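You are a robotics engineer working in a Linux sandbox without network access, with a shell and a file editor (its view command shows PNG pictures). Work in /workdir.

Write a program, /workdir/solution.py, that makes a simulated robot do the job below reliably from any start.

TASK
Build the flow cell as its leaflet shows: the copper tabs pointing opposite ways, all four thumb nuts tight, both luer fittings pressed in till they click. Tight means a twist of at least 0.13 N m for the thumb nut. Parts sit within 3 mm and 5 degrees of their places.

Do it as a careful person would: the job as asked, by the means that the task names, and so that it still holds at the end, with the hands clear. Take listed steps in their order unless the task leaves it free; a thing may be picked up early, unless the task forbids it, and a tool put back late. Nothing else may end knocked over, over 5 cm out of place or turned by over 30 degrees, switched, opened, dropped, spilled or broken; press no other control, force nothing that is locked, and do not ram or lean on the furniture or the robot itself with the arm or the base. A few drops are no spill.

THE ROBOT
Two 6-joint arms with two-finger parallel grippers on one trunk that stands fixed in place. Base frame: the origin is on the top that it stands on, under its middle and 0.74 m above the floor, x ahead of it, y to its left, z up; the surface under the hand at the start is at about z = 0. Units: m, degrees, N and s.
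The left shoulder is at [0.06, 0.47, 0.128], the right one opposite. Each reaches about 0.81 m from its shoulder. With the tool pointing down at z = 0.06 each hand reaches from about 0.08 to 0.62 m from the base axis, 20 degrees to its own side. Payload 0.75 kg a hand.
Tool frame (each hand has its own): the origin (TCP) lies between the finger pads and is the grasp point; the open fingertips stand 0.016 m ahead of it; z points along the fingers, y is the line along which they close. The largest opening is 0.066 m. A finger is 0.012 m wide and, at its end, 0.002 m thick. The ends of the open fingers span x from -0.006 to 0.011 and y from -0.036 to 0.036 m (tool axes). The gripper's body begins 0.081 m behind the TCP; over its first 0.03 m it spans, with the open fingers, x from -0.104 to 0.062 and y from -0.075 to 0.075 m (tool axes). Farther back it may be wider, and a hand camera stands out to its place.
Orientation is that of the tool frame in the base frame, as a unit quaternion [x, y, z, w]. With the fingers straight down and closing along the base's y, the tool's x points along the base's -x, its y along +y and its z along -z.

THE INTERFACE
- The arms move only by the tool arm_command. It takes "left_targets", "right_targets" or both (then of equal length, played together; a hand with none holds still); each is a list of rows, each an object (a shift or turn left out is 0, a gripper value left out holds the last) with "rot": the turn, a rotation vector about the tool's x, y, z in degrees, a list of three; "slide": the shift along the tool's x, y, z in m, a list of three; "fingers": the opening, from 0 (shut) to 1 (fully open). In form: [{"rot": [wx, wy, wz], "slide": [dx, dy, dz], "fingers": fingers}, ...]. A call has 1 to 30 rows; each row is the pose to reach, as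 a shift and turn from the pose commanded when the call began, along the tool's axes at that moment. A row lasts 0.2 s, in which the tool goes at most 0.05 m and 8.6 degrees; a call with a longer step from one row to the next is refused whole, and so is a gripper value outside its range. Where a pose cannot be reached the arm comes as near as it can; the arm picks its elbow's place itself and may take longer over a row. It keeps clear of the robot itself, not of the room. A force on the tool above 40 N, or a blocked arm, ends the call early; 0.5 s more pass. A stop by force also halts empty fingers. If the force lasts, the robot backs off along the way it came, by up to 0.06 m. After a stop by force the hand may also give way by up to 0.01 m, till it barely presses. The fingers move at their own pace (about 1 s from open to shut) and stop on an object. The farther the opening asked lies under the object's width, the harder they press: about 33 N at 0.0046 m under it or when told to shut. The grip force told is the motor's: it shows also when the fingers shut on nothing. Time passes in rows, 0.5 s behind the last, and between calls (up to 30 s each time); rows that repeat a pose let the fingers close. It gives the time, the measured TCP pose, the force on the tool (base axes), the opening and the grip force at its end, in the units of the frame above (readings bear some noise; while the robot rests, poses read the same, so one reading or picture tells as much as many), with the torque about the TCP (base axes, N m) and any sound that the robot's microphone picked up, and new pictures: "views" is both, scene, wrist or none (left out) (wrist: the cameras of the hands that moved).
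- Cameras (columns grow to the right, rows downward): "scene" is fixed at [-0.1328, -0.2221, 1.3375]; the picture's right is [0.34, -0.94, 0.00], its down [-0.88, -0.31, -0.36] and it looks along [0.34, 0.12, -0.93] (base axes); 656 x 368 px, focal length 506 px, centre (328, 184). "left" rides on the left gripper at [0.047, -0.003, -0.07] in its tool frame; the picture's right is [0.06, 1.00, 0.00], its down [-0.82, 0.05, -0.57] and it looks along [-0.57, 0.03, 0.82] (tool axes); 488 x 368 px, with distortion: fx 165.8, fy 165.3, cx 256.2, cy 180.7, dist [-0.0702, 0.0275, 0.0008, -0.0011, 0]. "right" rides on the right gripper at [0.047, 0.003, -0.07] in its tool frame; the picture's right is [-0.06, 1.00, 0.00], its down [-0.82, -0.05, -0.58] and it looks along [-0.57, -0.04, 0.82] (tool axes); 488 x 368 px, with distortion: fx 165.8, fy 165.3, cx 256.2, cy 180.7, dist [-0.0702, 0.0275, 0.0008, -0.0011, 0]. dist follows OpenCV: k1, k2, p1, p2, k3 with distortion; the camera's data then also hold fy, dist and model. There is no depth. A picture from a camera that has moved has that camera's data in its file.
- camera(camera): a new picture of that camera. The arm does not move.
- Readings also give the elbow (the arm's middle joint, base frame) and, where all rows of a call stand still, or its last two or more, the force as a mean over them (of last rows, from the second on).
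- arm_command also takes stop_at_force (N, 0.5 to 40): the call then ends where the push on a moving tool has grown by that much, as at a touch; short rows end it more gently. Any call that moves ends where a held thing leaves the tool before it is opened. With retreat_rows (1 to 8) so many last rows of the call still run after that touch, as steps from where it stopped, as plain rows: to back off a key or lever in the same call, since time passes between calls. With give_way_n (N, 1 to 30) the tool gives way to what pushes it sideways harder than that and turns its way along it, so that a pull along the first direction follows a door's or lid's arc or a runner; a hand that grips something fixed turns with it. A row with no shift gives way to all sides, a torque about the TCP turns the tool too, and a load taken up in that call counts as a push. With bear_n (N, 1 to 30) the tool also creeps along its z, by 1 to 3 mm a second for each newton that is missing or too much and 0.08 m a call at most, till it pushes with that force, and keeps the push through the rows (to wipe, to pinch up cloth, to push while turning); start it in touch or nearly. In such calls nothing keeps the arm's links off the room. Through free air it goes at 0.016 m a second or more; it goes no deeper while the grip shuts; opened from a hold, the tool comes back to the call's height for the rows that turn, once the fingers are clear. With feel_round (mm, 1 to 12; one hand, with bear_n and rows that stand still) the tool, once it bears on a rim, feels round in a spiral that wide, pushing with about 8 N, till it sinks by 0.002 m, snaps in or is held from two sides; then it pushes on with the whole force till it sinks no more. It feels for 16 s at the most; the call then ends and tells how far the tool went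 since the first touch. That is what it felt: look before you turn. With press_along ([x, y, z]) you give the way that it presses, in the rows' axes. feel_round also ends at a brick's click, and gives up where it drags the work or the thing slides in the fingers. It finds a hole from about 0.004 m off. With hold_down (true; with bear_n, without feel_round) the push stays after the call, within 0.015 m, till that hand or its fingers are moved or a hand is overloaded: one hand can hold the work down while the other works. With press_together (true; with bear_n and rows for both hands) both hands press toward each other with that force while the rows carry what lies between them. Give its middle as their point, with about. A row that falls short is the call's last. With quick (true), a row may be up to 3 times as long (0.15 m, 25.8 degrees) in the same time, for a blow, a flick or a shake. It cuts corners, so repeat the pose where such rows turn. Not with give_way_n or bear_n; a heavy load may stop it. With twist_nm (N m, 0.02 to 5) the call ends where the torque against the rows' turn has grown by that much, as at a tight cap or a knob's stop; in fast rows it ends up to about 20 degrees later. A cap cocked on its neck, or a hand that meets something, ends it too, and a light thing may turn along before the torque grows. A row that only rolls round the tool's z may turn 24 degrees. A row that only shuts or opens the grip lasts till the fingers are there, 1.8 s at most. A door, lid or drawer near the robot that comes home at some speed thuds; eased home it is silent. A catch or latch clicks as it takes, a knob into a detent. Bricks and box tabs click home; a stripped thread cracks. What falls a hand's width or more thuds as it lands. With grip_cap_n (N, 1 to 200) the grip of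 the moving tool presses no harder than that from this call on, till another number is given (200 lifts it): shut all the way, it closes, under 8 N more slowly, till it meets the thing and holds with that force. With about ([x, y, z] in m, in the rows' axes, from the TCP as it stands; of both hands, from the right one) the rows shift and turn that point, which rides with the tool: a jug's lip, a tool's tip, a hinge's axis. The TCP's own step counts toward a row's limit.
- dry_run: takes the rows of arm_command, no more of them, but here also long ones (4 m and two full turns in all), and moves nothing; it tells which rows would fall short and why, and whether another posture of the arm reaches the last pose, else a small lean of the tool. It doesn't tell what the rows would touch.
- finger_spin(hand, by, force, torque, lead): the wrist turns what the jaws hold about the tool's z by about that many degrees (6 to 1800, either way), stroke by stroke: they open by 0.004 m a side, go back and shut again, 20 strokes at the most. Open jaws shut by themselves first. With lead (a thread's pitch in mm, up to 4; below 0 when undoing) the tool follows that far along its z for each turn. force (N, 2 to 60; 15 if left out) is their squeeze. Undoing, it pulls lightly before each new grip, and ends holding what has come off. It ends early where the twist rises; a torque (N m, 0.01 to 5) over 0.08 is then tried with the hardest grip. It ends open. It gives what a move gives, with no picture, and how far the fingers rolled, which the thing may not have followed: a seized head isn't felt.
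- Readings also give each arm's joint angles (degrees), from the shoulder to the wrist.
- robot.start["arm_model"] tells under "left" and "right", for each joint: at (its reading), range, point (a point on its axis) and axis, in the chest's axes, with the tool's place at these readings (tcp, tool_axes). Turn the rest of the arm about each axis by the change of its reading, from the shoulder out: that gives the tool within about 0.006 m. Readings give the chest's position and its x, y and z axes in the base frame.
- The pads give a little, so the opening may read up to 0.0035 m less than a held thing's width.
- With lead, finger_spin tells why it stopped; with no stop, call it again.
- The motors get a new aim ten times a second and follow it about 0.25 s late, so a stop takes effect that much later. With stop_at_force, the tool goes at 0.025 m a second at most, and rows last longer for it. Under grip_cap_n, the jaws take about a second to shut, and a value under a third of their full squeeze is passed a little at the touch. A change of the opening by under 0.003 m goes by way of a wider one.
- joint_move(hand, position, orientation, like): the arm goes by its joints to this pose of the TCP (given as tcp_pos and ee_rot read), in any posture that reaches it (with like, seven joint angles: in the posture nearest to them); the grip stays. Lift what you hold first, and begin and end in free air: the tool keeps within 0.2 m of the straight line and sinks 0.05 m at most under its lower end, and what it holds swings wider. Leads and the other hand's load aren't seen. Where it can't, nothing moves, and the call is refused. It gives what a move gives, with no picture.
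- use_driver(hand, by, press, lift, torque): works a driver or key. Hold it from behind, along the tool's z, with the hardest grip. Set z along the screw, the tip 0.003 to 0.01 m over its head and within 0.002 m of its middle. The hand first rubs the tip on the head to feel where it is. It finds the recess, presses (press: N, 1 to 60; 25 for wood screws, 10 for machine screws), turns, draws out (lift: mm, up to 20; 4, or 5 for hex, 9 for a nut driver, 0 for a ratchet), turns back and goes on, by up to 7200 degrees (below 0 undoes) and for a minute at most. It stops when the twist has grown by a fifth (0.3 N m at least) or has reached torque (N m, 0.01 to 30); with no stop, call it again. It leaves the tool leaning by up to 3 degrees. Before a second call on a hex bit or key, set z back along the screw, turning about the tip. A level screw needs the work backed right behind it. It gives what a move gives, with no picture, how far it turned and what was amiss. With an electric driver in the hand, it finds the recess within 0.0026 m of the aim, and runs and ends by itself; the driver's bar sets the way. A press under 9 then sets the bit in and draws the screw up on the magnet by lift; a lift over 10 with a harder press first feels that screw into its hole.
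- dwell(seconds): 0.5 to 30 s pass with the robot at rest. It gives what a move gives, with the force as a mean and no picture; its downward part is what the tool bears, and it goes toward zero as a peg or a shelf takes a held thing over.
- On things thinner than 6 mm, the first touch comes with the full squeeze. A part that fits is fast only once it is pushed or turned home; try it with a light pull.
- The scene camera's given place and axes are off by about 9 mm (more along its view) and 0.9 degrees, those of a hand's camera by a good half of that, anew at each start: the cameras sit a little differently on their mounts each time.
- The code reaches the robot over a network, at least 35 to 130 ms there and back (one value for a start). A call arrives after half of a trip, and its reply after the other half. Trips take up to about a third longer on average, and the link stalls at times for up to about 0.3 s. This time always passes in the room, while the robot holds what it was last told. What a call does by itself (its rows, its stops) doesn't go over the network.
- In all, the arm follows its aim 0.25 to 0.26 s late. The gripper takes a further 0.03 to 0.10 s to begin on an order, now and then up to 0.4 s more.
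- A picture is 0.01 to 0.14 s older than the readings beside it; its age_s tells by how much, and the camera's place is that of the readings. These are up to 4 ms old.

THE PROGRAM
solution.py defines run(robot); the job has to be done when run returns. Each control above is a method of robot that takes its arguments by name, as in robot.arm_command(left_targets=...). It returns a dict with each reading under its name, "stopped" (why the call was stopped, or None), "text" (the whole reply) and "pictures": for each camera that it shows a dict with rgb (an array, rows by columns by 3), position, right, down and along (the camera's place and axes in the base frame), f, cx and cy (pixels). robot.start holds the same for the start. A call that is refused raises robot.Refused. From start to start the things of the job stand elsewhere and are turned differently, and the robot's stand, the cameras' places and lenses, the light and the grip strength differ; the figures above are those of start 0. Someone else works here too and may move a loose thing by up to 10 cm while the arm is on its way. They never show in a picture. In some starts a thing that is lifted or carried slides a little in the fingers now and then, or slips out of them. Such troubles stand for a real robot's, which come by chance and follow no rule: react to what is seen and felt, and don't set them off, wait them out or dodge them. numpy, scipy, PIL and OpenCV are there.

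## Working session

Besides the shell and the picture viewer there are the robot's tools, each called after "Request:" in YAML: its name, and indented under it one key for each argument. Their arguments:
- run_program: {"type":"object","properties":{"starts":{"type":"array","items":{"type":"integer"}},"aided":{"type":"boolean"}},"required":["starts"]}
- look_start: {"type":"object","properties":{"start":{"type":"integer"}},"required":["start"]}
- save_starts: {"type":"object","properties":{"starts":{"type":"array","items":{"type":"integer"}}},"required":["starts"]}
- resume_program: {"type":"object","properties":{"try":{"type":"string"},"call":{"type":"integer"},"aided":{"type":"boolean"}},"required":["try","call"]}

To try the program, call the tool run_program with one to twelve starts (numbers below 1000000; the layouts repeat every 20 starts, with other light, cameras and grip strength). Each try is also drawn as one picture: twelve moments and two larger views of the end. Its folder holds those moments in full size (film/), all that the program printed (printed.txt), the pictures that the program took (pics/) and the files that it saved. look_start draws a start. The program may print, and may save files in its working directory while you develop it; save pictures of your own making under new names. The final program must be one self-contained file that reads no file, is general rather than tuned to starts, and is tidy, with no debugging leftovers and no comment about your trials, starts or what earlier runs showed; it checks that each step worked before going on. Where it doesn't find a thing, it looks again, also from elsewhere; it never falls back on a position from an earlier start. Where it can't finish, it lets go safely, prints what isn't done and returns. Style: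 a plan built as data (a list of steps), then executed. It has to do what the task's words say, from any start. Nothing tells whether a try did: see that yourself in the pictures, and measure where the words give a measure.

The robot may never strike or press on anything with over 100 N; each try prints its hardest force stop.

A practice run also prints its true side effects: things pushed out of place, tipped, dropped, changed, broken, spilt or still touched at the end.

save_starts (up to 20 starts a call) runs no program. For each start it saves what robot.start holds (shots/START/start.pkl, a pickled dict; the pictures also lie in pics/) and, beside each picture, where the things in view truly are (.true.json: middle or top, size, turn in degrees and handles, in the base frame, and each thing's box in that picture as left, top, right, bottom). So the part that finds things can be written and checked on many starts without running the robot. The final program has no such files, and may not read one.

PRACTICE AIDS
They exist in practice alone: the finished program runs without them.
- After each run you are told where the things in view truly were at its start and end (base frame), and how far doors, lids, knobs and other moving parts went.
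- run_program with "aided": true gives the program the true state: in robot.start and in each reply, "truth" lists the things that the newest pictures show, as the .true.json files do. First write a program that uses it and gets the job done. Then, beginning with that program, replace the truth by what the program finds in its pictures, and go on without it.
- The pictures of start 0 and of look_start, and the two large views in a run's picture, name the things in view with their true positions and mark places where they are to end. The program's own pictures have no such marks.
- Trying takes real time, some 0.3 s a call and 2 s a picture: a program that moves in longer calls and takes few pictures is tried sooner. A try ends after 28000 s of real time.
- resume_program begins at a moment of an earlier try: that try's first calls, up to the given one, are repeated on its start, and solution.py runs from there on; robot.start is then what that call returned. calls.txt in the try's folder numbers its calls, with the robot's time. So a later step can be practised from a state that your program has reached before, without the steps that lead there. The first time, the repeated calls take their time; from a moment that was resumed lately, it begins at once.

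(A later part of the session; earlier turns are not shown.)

View /workdir/tmp/a.png

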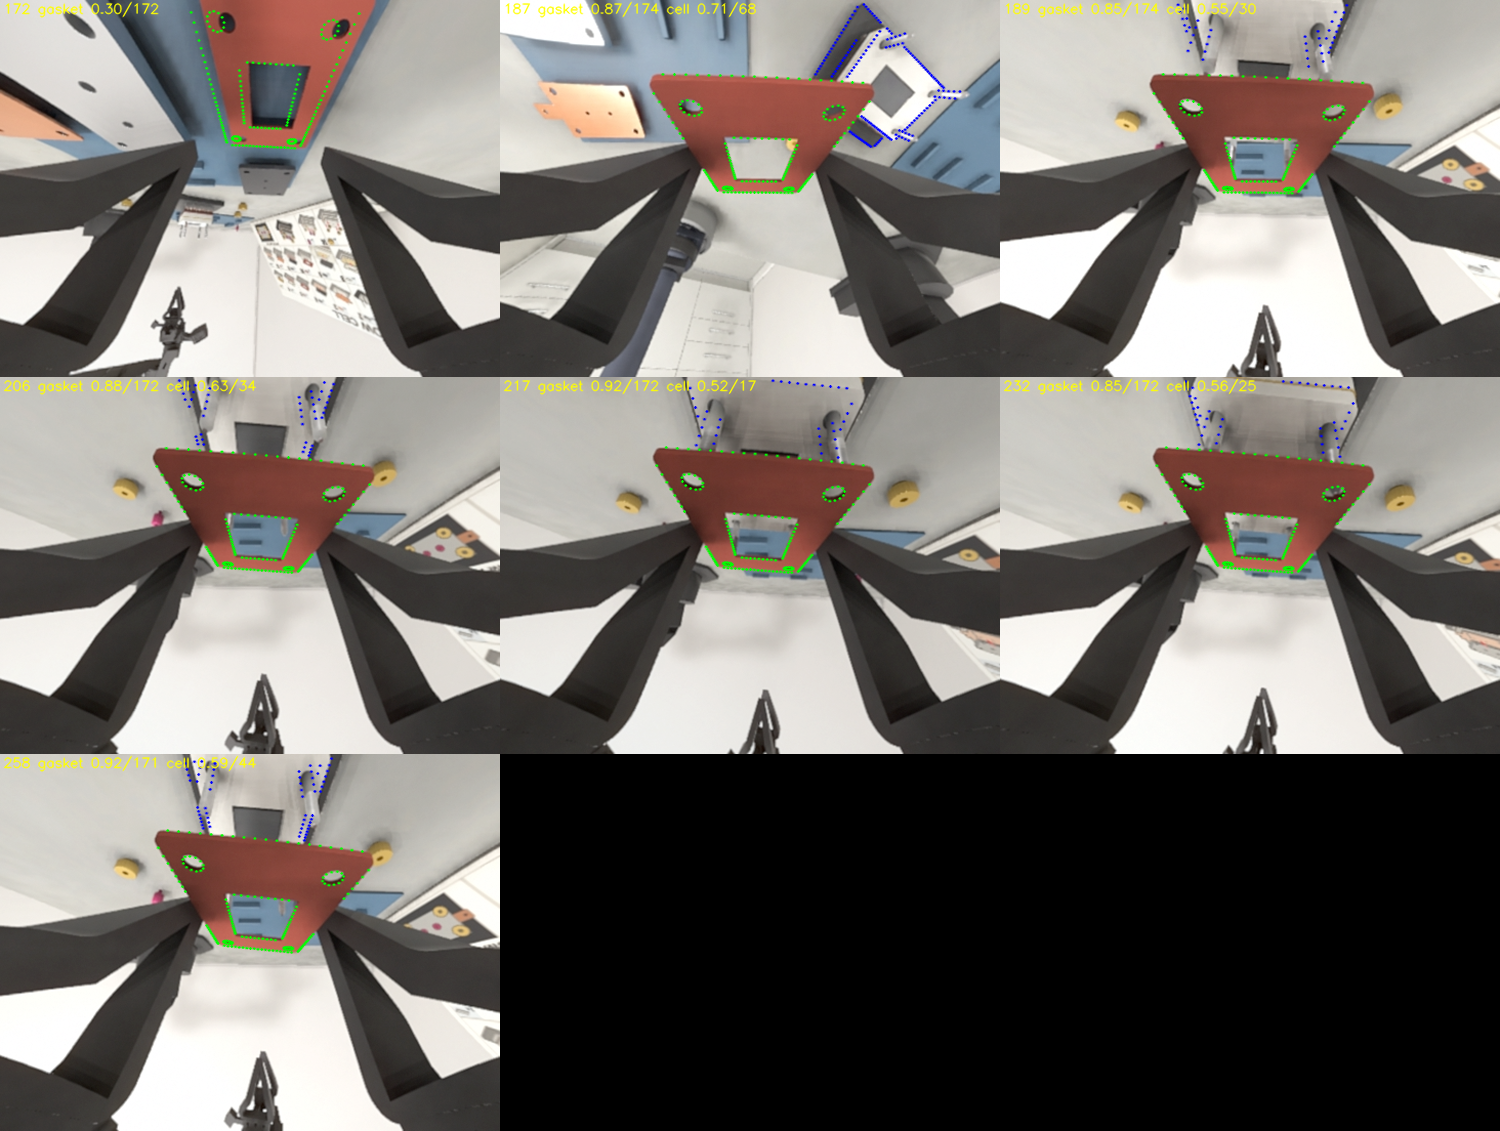

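```bash
cd /workdir; wc -l src/*.py dev/*.py
```

```text
   100 src/a_head.py
   273 src/b_shapes.py
   235 src/c_view.py
   383 src/d_arm.py
   458 src/f_skills.py
    58 src/g_plan.py
     8 dev/build.py
    19 dev/c1.py
    27 dev/c10.py
    18 dev/c11.py
    14 dev/c12.py
    28 dev/c2.py
    21 dev/c3.py
    12 dev/c4.py
    32 dev/c5.py
    20 dev/c6.py
     8 dev/c7.py
    12 dev/c8.py
     9 dev/c9.py
    84 dev/e1.py
    23 dev/e10.py
    21 dev/e11.py
    10 dev/e2.py
   123 dev/e2lib.py
    17 dev/e3.py
    24 dev/e4.py
    31 dev/e5.py
    24 dev/e6.py
    10 dev/e7.py
    21 dev/e8.py
    29 dev/e9.py
    25 dev/fits.py
    17 dev/kin0.py
    14 dev/l1.py
    26 dev/m1.py
    43 dev/m2.py
    17 dev/m3.py
    19 dev/m4.py
    13 dev/m5.py
    15 dev/m6.py
    21 dev/m7.py
    55 dev/m8.py
    14 dev/mont.py
    89 dev/rec.py
    21 dev/scn.py
    10 dev/t1.py
    18 dev/t2.py
    20 dev/t3.py
    22 dev/t4.py
    13 dev/tp.py
    40 dev/util.py
    87 dev/vis0.py
    32 dev/xarm.py
   135 dev/xbase.py
    32 dev/xlib.py
    11 dev/zoom.py
  2961 total
```

```bash
cd /workdir; cat src/a_head.py src/b_shapes.py
```

```text
"""Builds the flow cell of the leaflet with two soft arms, guided by their hand cameras.

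Lengths are in metres and poses are 4 x 4 matrices in the base frame. The frame of a
part lies in the middle of its underside, with x along its long side.
"""
from dataclasses import dataclass, field
from functools import cached_property
from itertools import islice

import cv2
import numpy as np
from scipy.spatial.transform import Rotation

MM = 0.001


class Trouble(Exception):
    """A step did not work out as it should."""


class Dropped(Trouble):
    """The part has left the fingers."""


# ---------------------------------------------------------------- geometry

def frame(position=(0, 0, 0), rotation=None):
    pose = np.eye(4)
    pose[:3, 3] = position
    if rotation is not None:
        pose[:3, :3] = rotation
    return pose


def twist(step):
    """The pose given by a shift and a rotation vector."""
    return frame(step[:3], cv2.Rodrigues(np.array(step[3:], float))[0])


def untwist(pose):
    return np.r_[pose[:3, 3], Rotation.from_matrix(pose[:3, :3]).as_rotvec()]


def level(position, yaw=0.0):
    """An upright pose, turned by yaw degrees."""
    return twist([*position, 0, 0, np.radians(yaw)])


def pointing_down(position, yaw=0.0, tilt=0.0):
    """A tool pose; with tilt, the fingers point forward and the camera comes lower."""
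    return level(position, yaw) @ twist([0, 0, 0, 0, np.radians(180 - tilt), 0])


def inverse(pose):
    return frame(-pose[:3, :3].T @ pose[:3, 3], pose[:3, :3].T)


def apply(pose, points):
    return np.asarray(points) @ pose[:3, :3].T + pose[:3, 3]


def raised(pose, height):
    return frame((0, 0, height)) @ pose


def at_height(pose, z):
    return raised(pose, z - pose[2, 3])


def heading(pose):
    """The yaw of a part or of the tool in degrees, read off its y axis."""
    return np.degrees(np.arctan2(-pose[0, 1], pose[1, 1]))


def lean(pose):
    """The angle between a pose's z axis and the vertical, in degrees."""
    return np.degrees(np.arccos(np.clip(pose[2, 2], -1, 1)))


def wrap(angle, period=360):
    return (angle + period / 2) % period - period / 2


def apart(a, b):
    """The distance between two poses along the table."""
    return np.hypot(*(a[:2, 3] - b[:2, 3]))


def between(a, b, share):
    return a @ twist(untwist(inverse(a) @ b) * share)


def unit(vectors):
    return vectors / (np.linalg.norm(vectors, axis=-1, keepdims=True) + 1e-12)


def ramp(value, low, high):
    """Zero at low, one at high."""
    return np.clip((value - low) / (high - low), 0, 1)


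# ---------------------------------------------------------------- the parts' shapes

PLATE = np.array([45, 29]) * MM
WINDOW = np.array([22, 14]) * MM
FELT = np.array([21.35, 13.35]) * MM
SLAB = np.array([62, 46]) * MM
SLAB_TOP, FLOOR_TOP, ROD_TOP = 12 * MM, 24 * MM, 82 * MM
RODS = np.array([(36, 21), (-36, -21), (36, -21), (-36, 21)]) * MM
PORTS = np.array([(13, 0), (-13, 0)]) * MM
REST_HEIGHT = 15 * MM
NUT_RADIUS = 10.2 * MM
LUER_RADIUS, LUER_STEM, LUER_SHOULDER = 6.2 * MM, 8 * MM, 23 * MM
HEIGHT = {"copper": 2 * MM, "graphite": 5 * MM, "gasket": 2 * MM, "frame": 8 * MM,
          "membrane": 2 * MM, "end plate": 10 * MM, "felt": 7 * MM, "nut": 16 * MM,
          "luer": 30 * MM}
PLATES = ("copper", "graphite", "gasket", "frame", "membrane", "end plate")
ROUND = ("nut", "luer")
HUES = {"luer": -24, "gasket": 9, "copper": 38, "nut": 72, "membrane": 73}
DARKNESS = {"graphite": -0.4, "felt": -0.4, "cell": -0.75}
SHINY = ("copper", "nut")
GRIP_WIDTH = {**dict.fromkeys(PLATES, 2 * PLATE[1]), "felt": 2 * FELT[1],
              "nut": 2 * NUT_RADIUS, "luer": 2 * LUER_RADIUS}


def segment(a, b, count, weight=1.0):
    """Edge samples along a line: rows of point, tangent and weight."""
    a, b = np.array(a, float), np.array(b, float)
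    share = (np.arange(count)[:, None] + 0.5) / count
    return np.c_[a + share * (b - a), np.tile(unit(b - a), (count, 1)), np.full(count, weight)]


def circle(middle, z, radius, count, weight=1.0):
    angle = np.arange(count) * 2 * np.pi / count
    c, s = np.cos(angle), np.sin(angle)
    return np.c_[middle[0] + radius * c, middle[1] + radius * s, np.full(count, z),
                 -s, c, 0 * c, np.full(count, weight)]


def rectangle(half, z, weight=1.0, x=0.0):
    corners = np.array([(1, -1), (1, 1), (-1, 1), (-1, -1), (1, -1)]) * half + (x, 0)
    sides = []
    for a, b in zip(corners, corners[1:]):
        trim = 2.5 * MM * unit(b - a)
        count = int(np.linalg.norm(b - a) / (3 * MM))
        sides.append(segment((*(a + trim), z), (*(b - trim), z), count, weight))
    return np.vstack(sides)


def block(half, bottom, top, eye, aloft=False):
    """The edges of a block that show from the eye; a wall seen edge-on blurs its rim.

    The foot of a wall is lost in its shadow, unless the block is aloft.
    """
    rim = rectangle(half, top)
    sight = eye - rim[:, :3]
    facing = sight[:, 0] * rim[:, 4] - sight[:, 1] * rim[:, 3]
    wall = (top - bottom) * facing / (sight ** 2).sum(1)
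    if aloft:
        rim[wall > 0, 2] = bottom
        return rim
    rim[(wall > 0.003) & (wall < 0.018), 6] = 0.15
    return np.vstack([rim, rectangle(half, bottom, 0.2)[wall >= 0.018]])


def barrel(middle, radius, bottom, top, eye, count, weight=1.0):
    """The two outlines of an upright cylinder's wall."""
    sight = eye[:2] - middle
    near = min(radius / (np.linalg.norm(sight) + 1e-9), 1.0)
    toward = unit(sight)
    across = np.array([-toward[1], toward[0]]) * np.sqrt(1 - near ** 2)
    feet = [middle + radius * (near * toward + side * across) for side in (1, -1)]
    weight *= np.linalg.norm(sight) > max(1.5 * radius, 0.2 * abs(eye[2] - top))
    return np.vstack([segment((*foot, bottom), (*foot, top), count, weight) for foot in feet])


def near_arc(radius, z, eye, count, weight=1.0):
    """The part of a cylinder's rim that lies toward the eye."""
    rim = circle((0, 0), z, radius, count, weight)
    sight = unit(eye - rim[:, :3])
    return rim[(sight[:, :2] * rim[:, :2]).sum(1) > 0.15 * radius]


def top_face(kind):
    """The edges on the upper side of a part."""
    z = HEIGHT[kind]
    if kind == "nut":
        return np.vstack([circle((0, 0), z, NUT_RADIUS, 36), circle((0, 0), z, 2.6 * MM, 14)])
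    if kind == "luer":
        return circle((0, 0), LUER_SHOULDER, LUER_RADIUS, 24)
    if kind == "felt":
        return rectangle(FELT, z)
    return np.vstack([rectangle(PLATE, z), markings(kind)])


def markings(kind):
    """The holes, the window and the tab of a plate."""
    z = HEIGHT[kind]
    edges = [circle(rod, z, 3 * MM, 12) for rod in RODS]
    if kind in ("gasket", "frame"):
        edges.append(rectangle(WINDOW, z))
    elif kind != "membrane":
        edges += [circle(port, z, 1.9 * MM, 8) for port in PORTS]
    if kind == "copper":
        tab = rectangle(np.array([10, 8]) * MM, z, x=55 * MM)
        edges += [tab[tab[:, 0] > 46 * MM], circle((57.5 * MM, 0), z, 2 * MM, 8)]
    return np.vstack(edges)


def inset(kind, points):
    """How far points lie inside a part's outline as seen from above; below zero outside."""
    def box(half, x=0.0):
        return (half - np.abs(points - (x, 0))).min(-1)

    if kind in ROUND:
        return GRIP_WIDTH[kind] / 2 - np.linalg.norm(points, axis=-1)
    if kind == "felt":
        return box(FELT)
    if kind == "cell":
        return np.minimum(box(SLAB), -box(PLATE + 2 * MM))
    if kind == "copper":
        return np.maximum(box(PLATE), box(np.array([20, 8]) * MM, 45 * MM))
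    return np.minimum(box(PLATE), -box(WINDOW)) if kind in ("gasket", "frame") else box(PLATE)


def hidden(points, eye, pose, half):
    """Which points a box hides from the eye."""
    local = inverse(pose)
    start = apply(local, points)
    way = apply(local, eye) - start
    way[np.abs(way) < 1e-9] = 1e-9
    ends = np.stack([(-half - start) / way, (half - start) / way])
    enter, leave = ends.min(0).max(1), ends.max(0).min(1)
    return (enter < leave) & (leave > 0) & (enter < 1)


def solid(half, bottom, top, middle=(0, 0)):
    """A box as its pose and half sizes."""
    return frame((*middle, (bottom + top) / 2)), np.r_[half, (top - bottom) / 2]


def unhidden(edges, eye, boxes):
    for pose, half in boxes:
        edges = edges[~hidden(edges[:, :3], eye, pose, half)]
    return edges


def luer_edges(eye, aloft):
    middle, top, thin = np.zeros(2), HEIGHT["luer"], np.full(2, 2.4 * MM)
    stem = np.vstack([near_arc(1.8 * MM, 0, eye, 14), barrel(middle, 1.8 * MM, 0, LUER_STEM, eye, 6)])
    stem = unhidden(stem, eye, [solid(np.full(2, LUER_RADIUS), LUER_STEM - 0.5 * MM, top)])
    foot = near_arc(LUER_RADIUS, LUER_STEM, eye, 24)
    rim = unhidden(top_face("luer"), eye, [solid(thin, LUER_SHOULDER, top)])
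    return np.vstack([stem * np.r_[np.ones(6), 1 if aloft else 0.3], foot, rim,
                      barrel(middle, LUER_RADIUS, LUER_STEM, LUER_SHOULDER, eye, 8),
                      barrel(middle, 2.1 * MM, LUER_SHOULDER + 1 * MM, top - 1 * MM, eye, 3, 0.7),
                      circle(middle, top, 2.1 * MM, 10, 0.5)])


@dataclass(eq=False)
class Part:
    kind: str
    pose: np.ndarray
    score: float = 1.0

    def faces(self):
        """Flat outlines by which to search for the part."""
        return [top_face(self.kind)]

    def edges(self, eye, aloft=False):
        """The edges that show from an eye point, both in the part's frame."""
        top = HEIGHT[self.kind]
        if self.kind == "nut":
            return np.vstack([top_face("nut"), near_arc(NUT_RADIUS, 4 * MM, eye, 36, 0.2),
                              barrel(np.zeros(2), NUT_RADIUS, 5 * MM, top, eye, 4, 0.5)])
        if self.kind == "luer":
            return luer_edges(eye, aloft)
        if self.kind == "felt":
            return block(FELT, 0, top, eye, aloft)
        edges = block(PLATE, 0, top, eye, aloft)
        if self.kind == "copper":
            edges = edges[(edges[:, 0] < 44 * MM) | (np.abs(edges[:, 1]) > 9 * MM)]
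        return np.vstack([edges, markings(self.kind)])

    def outline(self, eye):
        """The edges that show while the part is in the fingers."""
        return self.edges(eye, aloft=True)

    def boxes(self):
        """Boxes that hold the part, in its frame."""
        round_ones = {"nut": np.full(2, NUT_RADIUS), "luer": np.full(2, LUER_RADIUS), "felt": FELT}
        top = HEIGHT[self.kind]
        boxes = [solid(round_ones.get(self.kind, PLATE) + 1 * MM, 0, top)]
        if self.kind == "copper":
            boxes.append(solid(np.array([11, 9]) * MM, 0, top, (55 * MM, 0)))
        return boxes


@dataclass(eq=False)
class Cell(Part):
    """The base with all that has been fitted on it; their poses are in the base's frame."""
    fitted: list = field(default_factory=list)

    def plates(self):
        return [part for part in self.fitted if part.kind in PLATES]

    def top(self):
        return FLOOR_TOP + sum(HEIGHT[plate.kind] for plate in self.plates())

    def faces(self):
        return [rectangle(SLAB, SLAB_TOP), rectangle(PLATE, self.top())]

    def rods(self):
        return [solid(np.full(2, 3 * MM), self.top(), ROD_TOP, rod) for rod in RODS]

    def boxes(self):
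        return [solid(SLAB, 0, SLAB_TOP), solid(PLATE, SLAB_TOP, self.top()), *self.rods(),
                *self.fittings()]

    def fittings(self):
        """Boxes round what stands out of the stack: tabs, nuts and luers."""
        return [(part.pose @ pose, half) for part in self.fitted
                for pose, half in part.boxes()[part.kind in (*PLATES, "felt"):]]

    def edges(self, eye):
        top = self.top()
        stack = solid(PLATE + 1.5 * MM, SLAB_TOP, top)
        slab = unhidden(block(SLAB, 0, SLAB_TOP, eye), eye, [stack])
        face = block(PLATE, SLAB_TOP, top, eye)
        if self.plates():
            face[:, 6] *= 0.25
        edges = unhidden(np.vstack([slab, face]), eye, self.rods() + self.fittings())
        if top < ROD_TOP - 20 * MM:
            rods = [barrel(rod, 2.5 * MM, top + 3 * MM, ROD_TOP - 5 * MM, eye,
                           int((ROD_TOP - top) / (6 * MM)), 0.7) for rod in RODS]
            edges = np.vstack([edges, *rods])
        return edges


FINGERTIP = 16 * MM
FULL_OPENING = 66 * MM


def finger_edges(opening):
    """The fingers' outlines in the tool frame, each with the finger on its right-hand side."""
    lines = [((-2.71, 0.34, 12.3), (-18.72, 4.79, -31.7), 30), ((7.7, 0, 16), (-0.3, 0, 16), 6),
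             ((12.9, 11.53, -6.7), (9.22, 2.96, 12.3), 20)]
    edges = []
    for side in (1, -1):
        for a, b, count in lines:
            ends = (np.array([a, b]) * MM + (0, opening / 2, 0)) * (1, side, 1)
            edges.append(segment(*ends[::side], count))
    return np.vstack(edges)


def finger_outlines(opening):
    outline = np.array([(-30, 7, -58), (-18.7, 4.3, -31.7), (-2.2, -0.7, 16.5), (9.2, -0.7, 17),
                        (14, 12, -6.7), (26, 26, -25), (33, 70, -40), (0, 90, -65)]) * MM
    return [(outline + (0, opening / 2, 0)) * (1, side, 1) for side in (1, -1)]



def hand_points():
    """Points on the hand's body and round its camera, in the tool frame."""
    body = np.meshgrid(np.linspace(-104, 62, 9), np.linspace(-75, 75, 9), (-81, -140))
    camera = np.meshgrid((27, 47, 67), (-20, 0, 20), (-55,))
    return np.vstack([np.reshape(grid, (3, -1)).T for grid in (body, camera)]) * MM


def gap(points, pose, half):
    """How far the nearest of some points is from a box."""
    return np.linalg.norm(np.maximum(np.abs(apply(inverse(pose), points)) - half, 0), axis=1).min()
```

```bash
cd /workdir; cat src/c_view.py
```

```text
# ---------------------------------------------------------------- pictures

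LEAST_SCORE = 0.45


@dataclass
class Fit:
    """Where a shape lies before a camera, and how well the picture bears that out."""
    pose: np.ndarray
    information: np.ndarray
    support: float
    shown: float


class View:
    """One picture with its lens, and what stands in the way in it."""

    def __init__(self, picture):
        self.rgb = np.asarray(picture["rgb"])[..., :3]
        self.image = cv2.GaussianBlur(self.rgb.astype(np.float32), (0, 0), 0.6)
        axes = np.column_stack([picture["right"], picture["down"], picture["along"]])
        self.pose = frame(picture["position"], Rotation.from_matrix(axes).as_matrix())
        self.focal = np.array([picture["f"], picture.get("fy", picture["f"])])
        self.centre = np.array([picture["cx"], picture["cy"]])
        self.lens = np.array(picture.get("dist", np.zeros(5)), float)
        self.clear = np.zeros(self.rgb.shape[:2], np.float32)
        self.clear[3:-3, 3:-3] = 1
        self.covers = []

    def pixels(self, points):
        """Projects points that are given in the camera's frame."""
        depth = np.maximum(points[..., 2], 0.1 * np.abs(points[..., :2]).max(-1) + 1e-4)
        x, y = points[..., 0] / depth, points[..., 1] / depth
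        k1, k2, p1, p2, k3 = self.lens
        r = x * x + y * y
        gain = 1 + r * (k1 + r * (k2 + r * k3))
        bent = [x * gain + 2 * p1 * x * y + p2 * (r + 2 * x * x),
                y * gain + 2 * p2 * x * y + p1 * (r + 2 * y * y)]
        return np.stack(bent, -1) * self.focal + self.centre

    @staticmethod
    def lookup(image, pixels, how=cv2.INTER_LINEAR):
        pixels = np.clip(pixels, -100, 2000).astype(np.float32)
        return cv2.remap(image, pixels[..., 0], pixels[..., 1], how)

    def block_out(self, outline):
        """Marks a polygon, given in the camera's frame, as hiding what is behind it."""
        rim = np.vstack([np.linspace(a, b, 6) for a, b in zip(outline, np.roll(outline, -1, 0))])
        cv2.fillPoly(self.clear, [np.clip(self.pixels(rim), -3000, 3000).astype(np.int32)], 0)

    def cover(self, pose, boxes, margin=0.0):
        """Marks boxes, given in the frame of a pose, as hiding what is in and behind them."""
        self.covers += [(inverse(self.pose) @ pose @ middle, half + margin) for middle, half in boxes]

    def shows(self, points):
        """Which of the points, in the camera's frame, are in plain sight."""
        flat = points.reshape(-1, 3)
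        seen = self.lookup(self.clear, self.pixels(points)).ravel() > 0.99
        for pose, half in self.covers:
            seen &= ~hidden(flat, np.zeros(3), pose, half)
        return seen.reshape(points.shape[:-1])

    def trace(self, pose, edges, reach, polarity=0):
        """Looks across each edge sample for the picture's edge: its place, normal and clarity."""
        pixels = self.pixels(apply(pose, edges[:, :3]))
        along = unit(self.pixels(apply(pose, edges[:, :3] + 1e-4 * edges[:, 3:6])) - pixels)
        normal = np.c_[along[:, 1], -along[:, 0]]
        steps = np.arange(-reach - 1, reach + 1.01, 0.5)
        profile = self.lookup(self.image, pixels[:, None] + steps[:, None] * normal[:, None],
                              cv2.INTER_CUBIC)
        change = profile[:, 2:] - profile[:, :-2]
        grey = change.mean(2)
        slope = np.sqrt(grey ** 2 + 4 * change.var(2)) * (grey * polarity >= 0)
        peak = (slope[:, 1:-1] >= slope[:, :-2]) & (slope[:, 1:-1] > slope[:, 2:])
        merit = peak * np.sqrt(slope[:, 1:-1]) * np.exp(-0.5 * (steps[2:-2] / reach) ** 2)
        rows, best = np.arange(len(edges)), merit.argmax(1) + 1
        before, at, after = (slope[rows, best + i] for i in (-1, 0, 1))
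        shift = np.clip(0.25 * (before - after) / np.minimum(before - 2 * at + after, -1e-6), -1, 1)
        contrast = at / (profile[rows, best + 1].mean(1) + 40)
        clarity = np.clip((contrast - 0.015) / 0.035, 0, 1) * peak.any(1)
        return pixels + (steps[best + 1] + shift)[:, None] * normal, normal, clarity

    def fit(self, pose, shape, spread, reaches=(5, 4, 3, 2, 1.5), polarity=0):
        """Lays a shape's edges on the picture's, from a first pose with the covariance spread."""
        first, prior = pose, np.linalg.inv(spread)
        nudges = [twist(step) for step in np.eye(6) * 1e-5]
        for reach in reaches:
            edges = shape(inverse(pose)[:3, 3])
            edges = edges[self.shows(apply(pose, edges[None, :, :3]))[0] & (edges[:, 6] > 0)]
            if len(edges) < 8:
                return Fit(first, np.zeros((6, 6)), 0.0, 0.0)
            found, normal, clarity = self.trace(pose, edges, reach, polarity)
            for width in (0.6, 0.35, 0.35):
                poses = [pose] + [pose @ nudge for nudge in nudges]
                pixels = self.pixels(np.stack([apply(each, edges[:, :3]) for each in poses]))
                misses = ((pixels - found) * normal).sum(2)
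                miss, slope = misses[0], (misses[1:] - misses[0]).T / 1e-5
                weight = edges[:, 6] * clarity / (1 + (miss / (width * reach)) ** 2) ** 2
                weight /= 0.2 + 0.004 * weight.sum()
                information = slope.T @ (slope * weight[:, None])
                pull = slope.T @ (weight * miss) + prior @ untwist(inverse(first) @ pose)
                pose = pose @ twist(-np.linalg.solve(information + prior, pull))
        support = np.average(clarity * (np.abs(miss) < 0.9), weights=edges[:, 6])
        return Fit(pose, information, support, edges[:, 6].sum())

    def grope(self, pose, shape, spread, samples=1500, count=5):
        """Like fit, for a first pose that may be far off: tries the best of many poses round it."""
        steps = np.random.default_rng(0).multivariate_normal(np.zeros(6), spread, samples)
        poses = np.array([pose @ twist(step) for step in steps])
        edges = shape(inverse(pose)[:3, 3])
        edges = edges[edges[:, 6] >= 0.5]
        points = edges[:, :3] @ poses[:, :3, :3].transpose(0, 2, 1) + poses[:, None, :3, 3]
        pixels = self.pixels(points)
        along = self.pixels(points + 1e-4 * edges[:, 3:6] @ poses[:, :3, :3].transpose(0, 2, 1))
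        x, y = np.moveaxis(unit(along - pixels), -1, 0)
        field = self.lookup(cv2.GaussianBlur(edge_directions(self.image), (0, 0), 1.2), pixels)
        seen = self.lookup(self.clear, pixels)
        agreement = (field[..., 0] * (y * y - x * x) - field[..., 1] * 2 * x * y) * seen
        scores = agreement.sum(1) / (seen.sum(1) + 0.2 * len(edges))
        fits = [self.fit(poses[i], shape, spread) for i in np.argsort(-scores)[:count]]
        return max(fits, key=lambda fit: fit.support)

    @cached_property
    def tones(self):
        """Lightness, redness and yellowness as logarithms, against the picture's plain grey."""
        logs = np.log(self.image + 4)
        light = logs.mean(2)
        plain = (np.ptp(logs, axis=2) < 0.25) & (self.clear > 0)
        logs -= np.median(logs[plain & (light >= np.percentile(light[plain], 35))], 0)
        return np.dstack([logs.mean(2), logs[..., 0] - logs[..., 1], logs[..., 1] - logs[..., 2]])

    def paint(self, kind):
        """How well each pixel has the colour of a kind of part, from zero to one."""
        light, red, yellow = np.moveaxis(self.tones, -1, 0)
        strength = np.hypot(red, yellow)
        if kind not in HUES:
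            dark = DARKNESS.get(kind)
            shade = ramp(light, dark + 0.25, dark) if dark else ramp(light, -0.4, -0.1)
            return (shade * ramp(strength, 0.19, 0.1)).astype(np.float32)
        off = np.abs(wrap(np.degrees(np.arctan2(yellow, red)) - HUES[kind]))
        paint = ramp(off, 22, 11) * ramp(strength, 0.1, 0.3)
        glare = ramp(self.image.min(2), 225, 250) * (kind in SHINY)
        return np.maximum(paint, 0.5 * glare).astype(np.float32)

    def from_above(self, ground, z, size, grain):
        """Where a grid on the plane z of a frame lies in the picture, and where it is clear."""
        x, y = np.meshgrid(*(np.arange(-half, half + 1) * grain for half in size))
        points = apply(inverse(self.pose) @ ground, np.dstack([x, y, np.full_like(x, z)]))
        return self.pixels(points), cv2.erode(self.shows(points).astype(np.float32), np.ones((3, 3)))

    def match(self, part, ground, span, grain, count):
        """The poses round ground at which a part's outline and colour match best: (score, pose)."""
        faces = part.faces()
        radius = max(np.hypot(*face[:, :2].T).max() for face in faces)
        margin = int((radius + 0.009) / grain) + 1
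        size = np.round(np.broadcast_to(span, 2) / grain).astype(int)
        grids = [self.from_above(ground, face[0, 2], size + margin, grain) for face in faces]
        fields = [edge_directions(self.lookup(self.image, pixels)) * clear[..., None] for pixels, clear in grids]
        paint = (self.lookup(self.paint(part.kind), grids[0][0]) - 0.5) * grids[0][1]
        window = np.dstack(np.meshgrid(*[np.arange(-margin, margin + 1) * grain] * 2))
        symmetry = 1 if part.kind in ROUND else 360 if part.kind == "copper" else 180
        yaws = np.linspace(0, symmetry, int(np.radians(symmetry) * radius / (2.4 * grain)) + 1, endpoint=False)
        whole, scores = sum(len(face) for face in faces), []
        for yaw in yaws:
            turn, total, seen = level((0, 0, 0), yaw), 0, 0
            for face, directions, (_, clear) in zip(faces, fields, grids):
                column, row = (np.round(apply(turn, face[:, :3])[:, :2] / grain).astype(int) + margin).T
                x, y = apply(turn, face[:, 3:6])[:, :2].T
                stencil = np.zeros((*window.shape[:2], 3))
                np.add.at(stencil, (row, column), np.c_[y * y - x * x, -2 * x * y, x * x + y * y])
                total = total + correlate(directions, stencil[..., :2])
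                seen = seen + correlate(clear, stencil[..., 2])
            colour = correlate(paint, colour_stencil(part.kind, window @ turn[:2, :2]))
            scores.append((total / np.maximum(0.75 * seen + 0.25 * whole, 0.5 * whole) + colour) / 2)
        best, turns, found = np.max(scores, 0), np.argmax(scores, 0), []
        for _ in range(count):
            row, column = np.unravel_index(best.argmax(), best.shape)
            place = (np.array([column, row]) - size) * grain
            found.append((best[row, column], ground @ level((*place, 0), yaws[turns[row, column]])))
            cv2.circle(best, (int(column), int(row)), int(max(0.6 * radius, 0.02) / grain), -1, -1)
        return found

    def clutter(self, pose):
        """How unlike bare table the ground round a place is: near one in the leaflet's drawings."""
        pixels, clear = self.from_above(pose, 0.016, (24, 24), 1.7 * MM)
        radius = np.hypot(*np.mgrid[-24:25, -24:25]) * 1.7 * MM
        ring = (radius > 0.019) & (radius < 0.04) & (clear > 0)
        if not ring.any():
            return 1.0
        edges = np.linalg.norm(edge_directions(self.lookup(self.image, pixels)), axis=2)
        return ramp(np.median(edges[ring]), 0.02, 0.35)

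    def recognise(self, kind, middle, span, grain):
        """The parts of a kind round a place, best first. Flat ones must outmatch all other kinds."""
        found = []
        for rival in [kind] if kind in ROUND else [*PLATES, "felt"]:
            ground = level((*middle, 0 if rival in ROUND else REST_HEIGHT))
            fine = grain * (1 if rival in PLATES else 0.55)
            found += [Part(rival, pose, score - (0.3 * self.clutter(pose) if rival in ROUND else 0))
                      for score, pose in self.match(Part(rival, ground), ground, span, fine, 6)
                      if score > LEAST_SCORE]
        kept = []
        for part in sorted(found, key=lambda part: -part.score - 0.15 * (part.kind in PLATES)):
            if kind in ROUND or all(apart(part.pose, other.pose) > 0.045 for other in kept):
                kept.append(part)
        return [part for part in kept if part.kind == kind and part.score > LEAST_SCORE]


def colour_stencil(kind, points):
    """Weights that ask for a part's colour inside its outline, and for none round it."""
    depth = inset(kind, points)
    inside, outside = 1.0 * (depth > 1.2 * MM), 1.0 * ((depth < -3 * MM) & (depth > -9 * MM))
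    middle = 1 + 3 * (np.abs(points) < WINDOW).all(-1) * (kind in PLATES)
    return inside * middle / (inside * middle).sum() - outside * middle / (outside * middle).sum()


def correlate(image, stencil):
    return cv2.matchTemplate(image.astype(np.float32), stencil.astype(np.float32), cv2.TM_CCORR)


def edge_directions(image):
    """For each pixel the doubled angle of the edge there, as a vector of length up to one."""
    grey = image.mean(2, keepdims=True)
    image = (grey + 2 * (image - grey)) / (cv2.blur(grey, (3, 3))[..., None] + 40)
    gx, gy = cv2.Sobel(image, -1, 1, 0) / 8, cv2.Sobel(image, -1, 0, 1) / 8
    xx, yy, xy = (gx * gx).mean(2), (gy * gy).mean(2), (gx * gy).mean(2)
    return cv2.GaussianBlur(np.dstack([xx - yy, 2 * xy]) / (xx + yy + 0.0008)[..., None], (0, 0), 0.7)


def spread_of(shifts, turns):
    """A covariance of poses from standard deviations in mm and degrees."""
    shifts, turns = np.broadcast_to(shifts, 3), np.broadcast_to(turns, 3)
    return np.diag(np.r_[shifts * MM, np.radians(turns)] ** 2)
```

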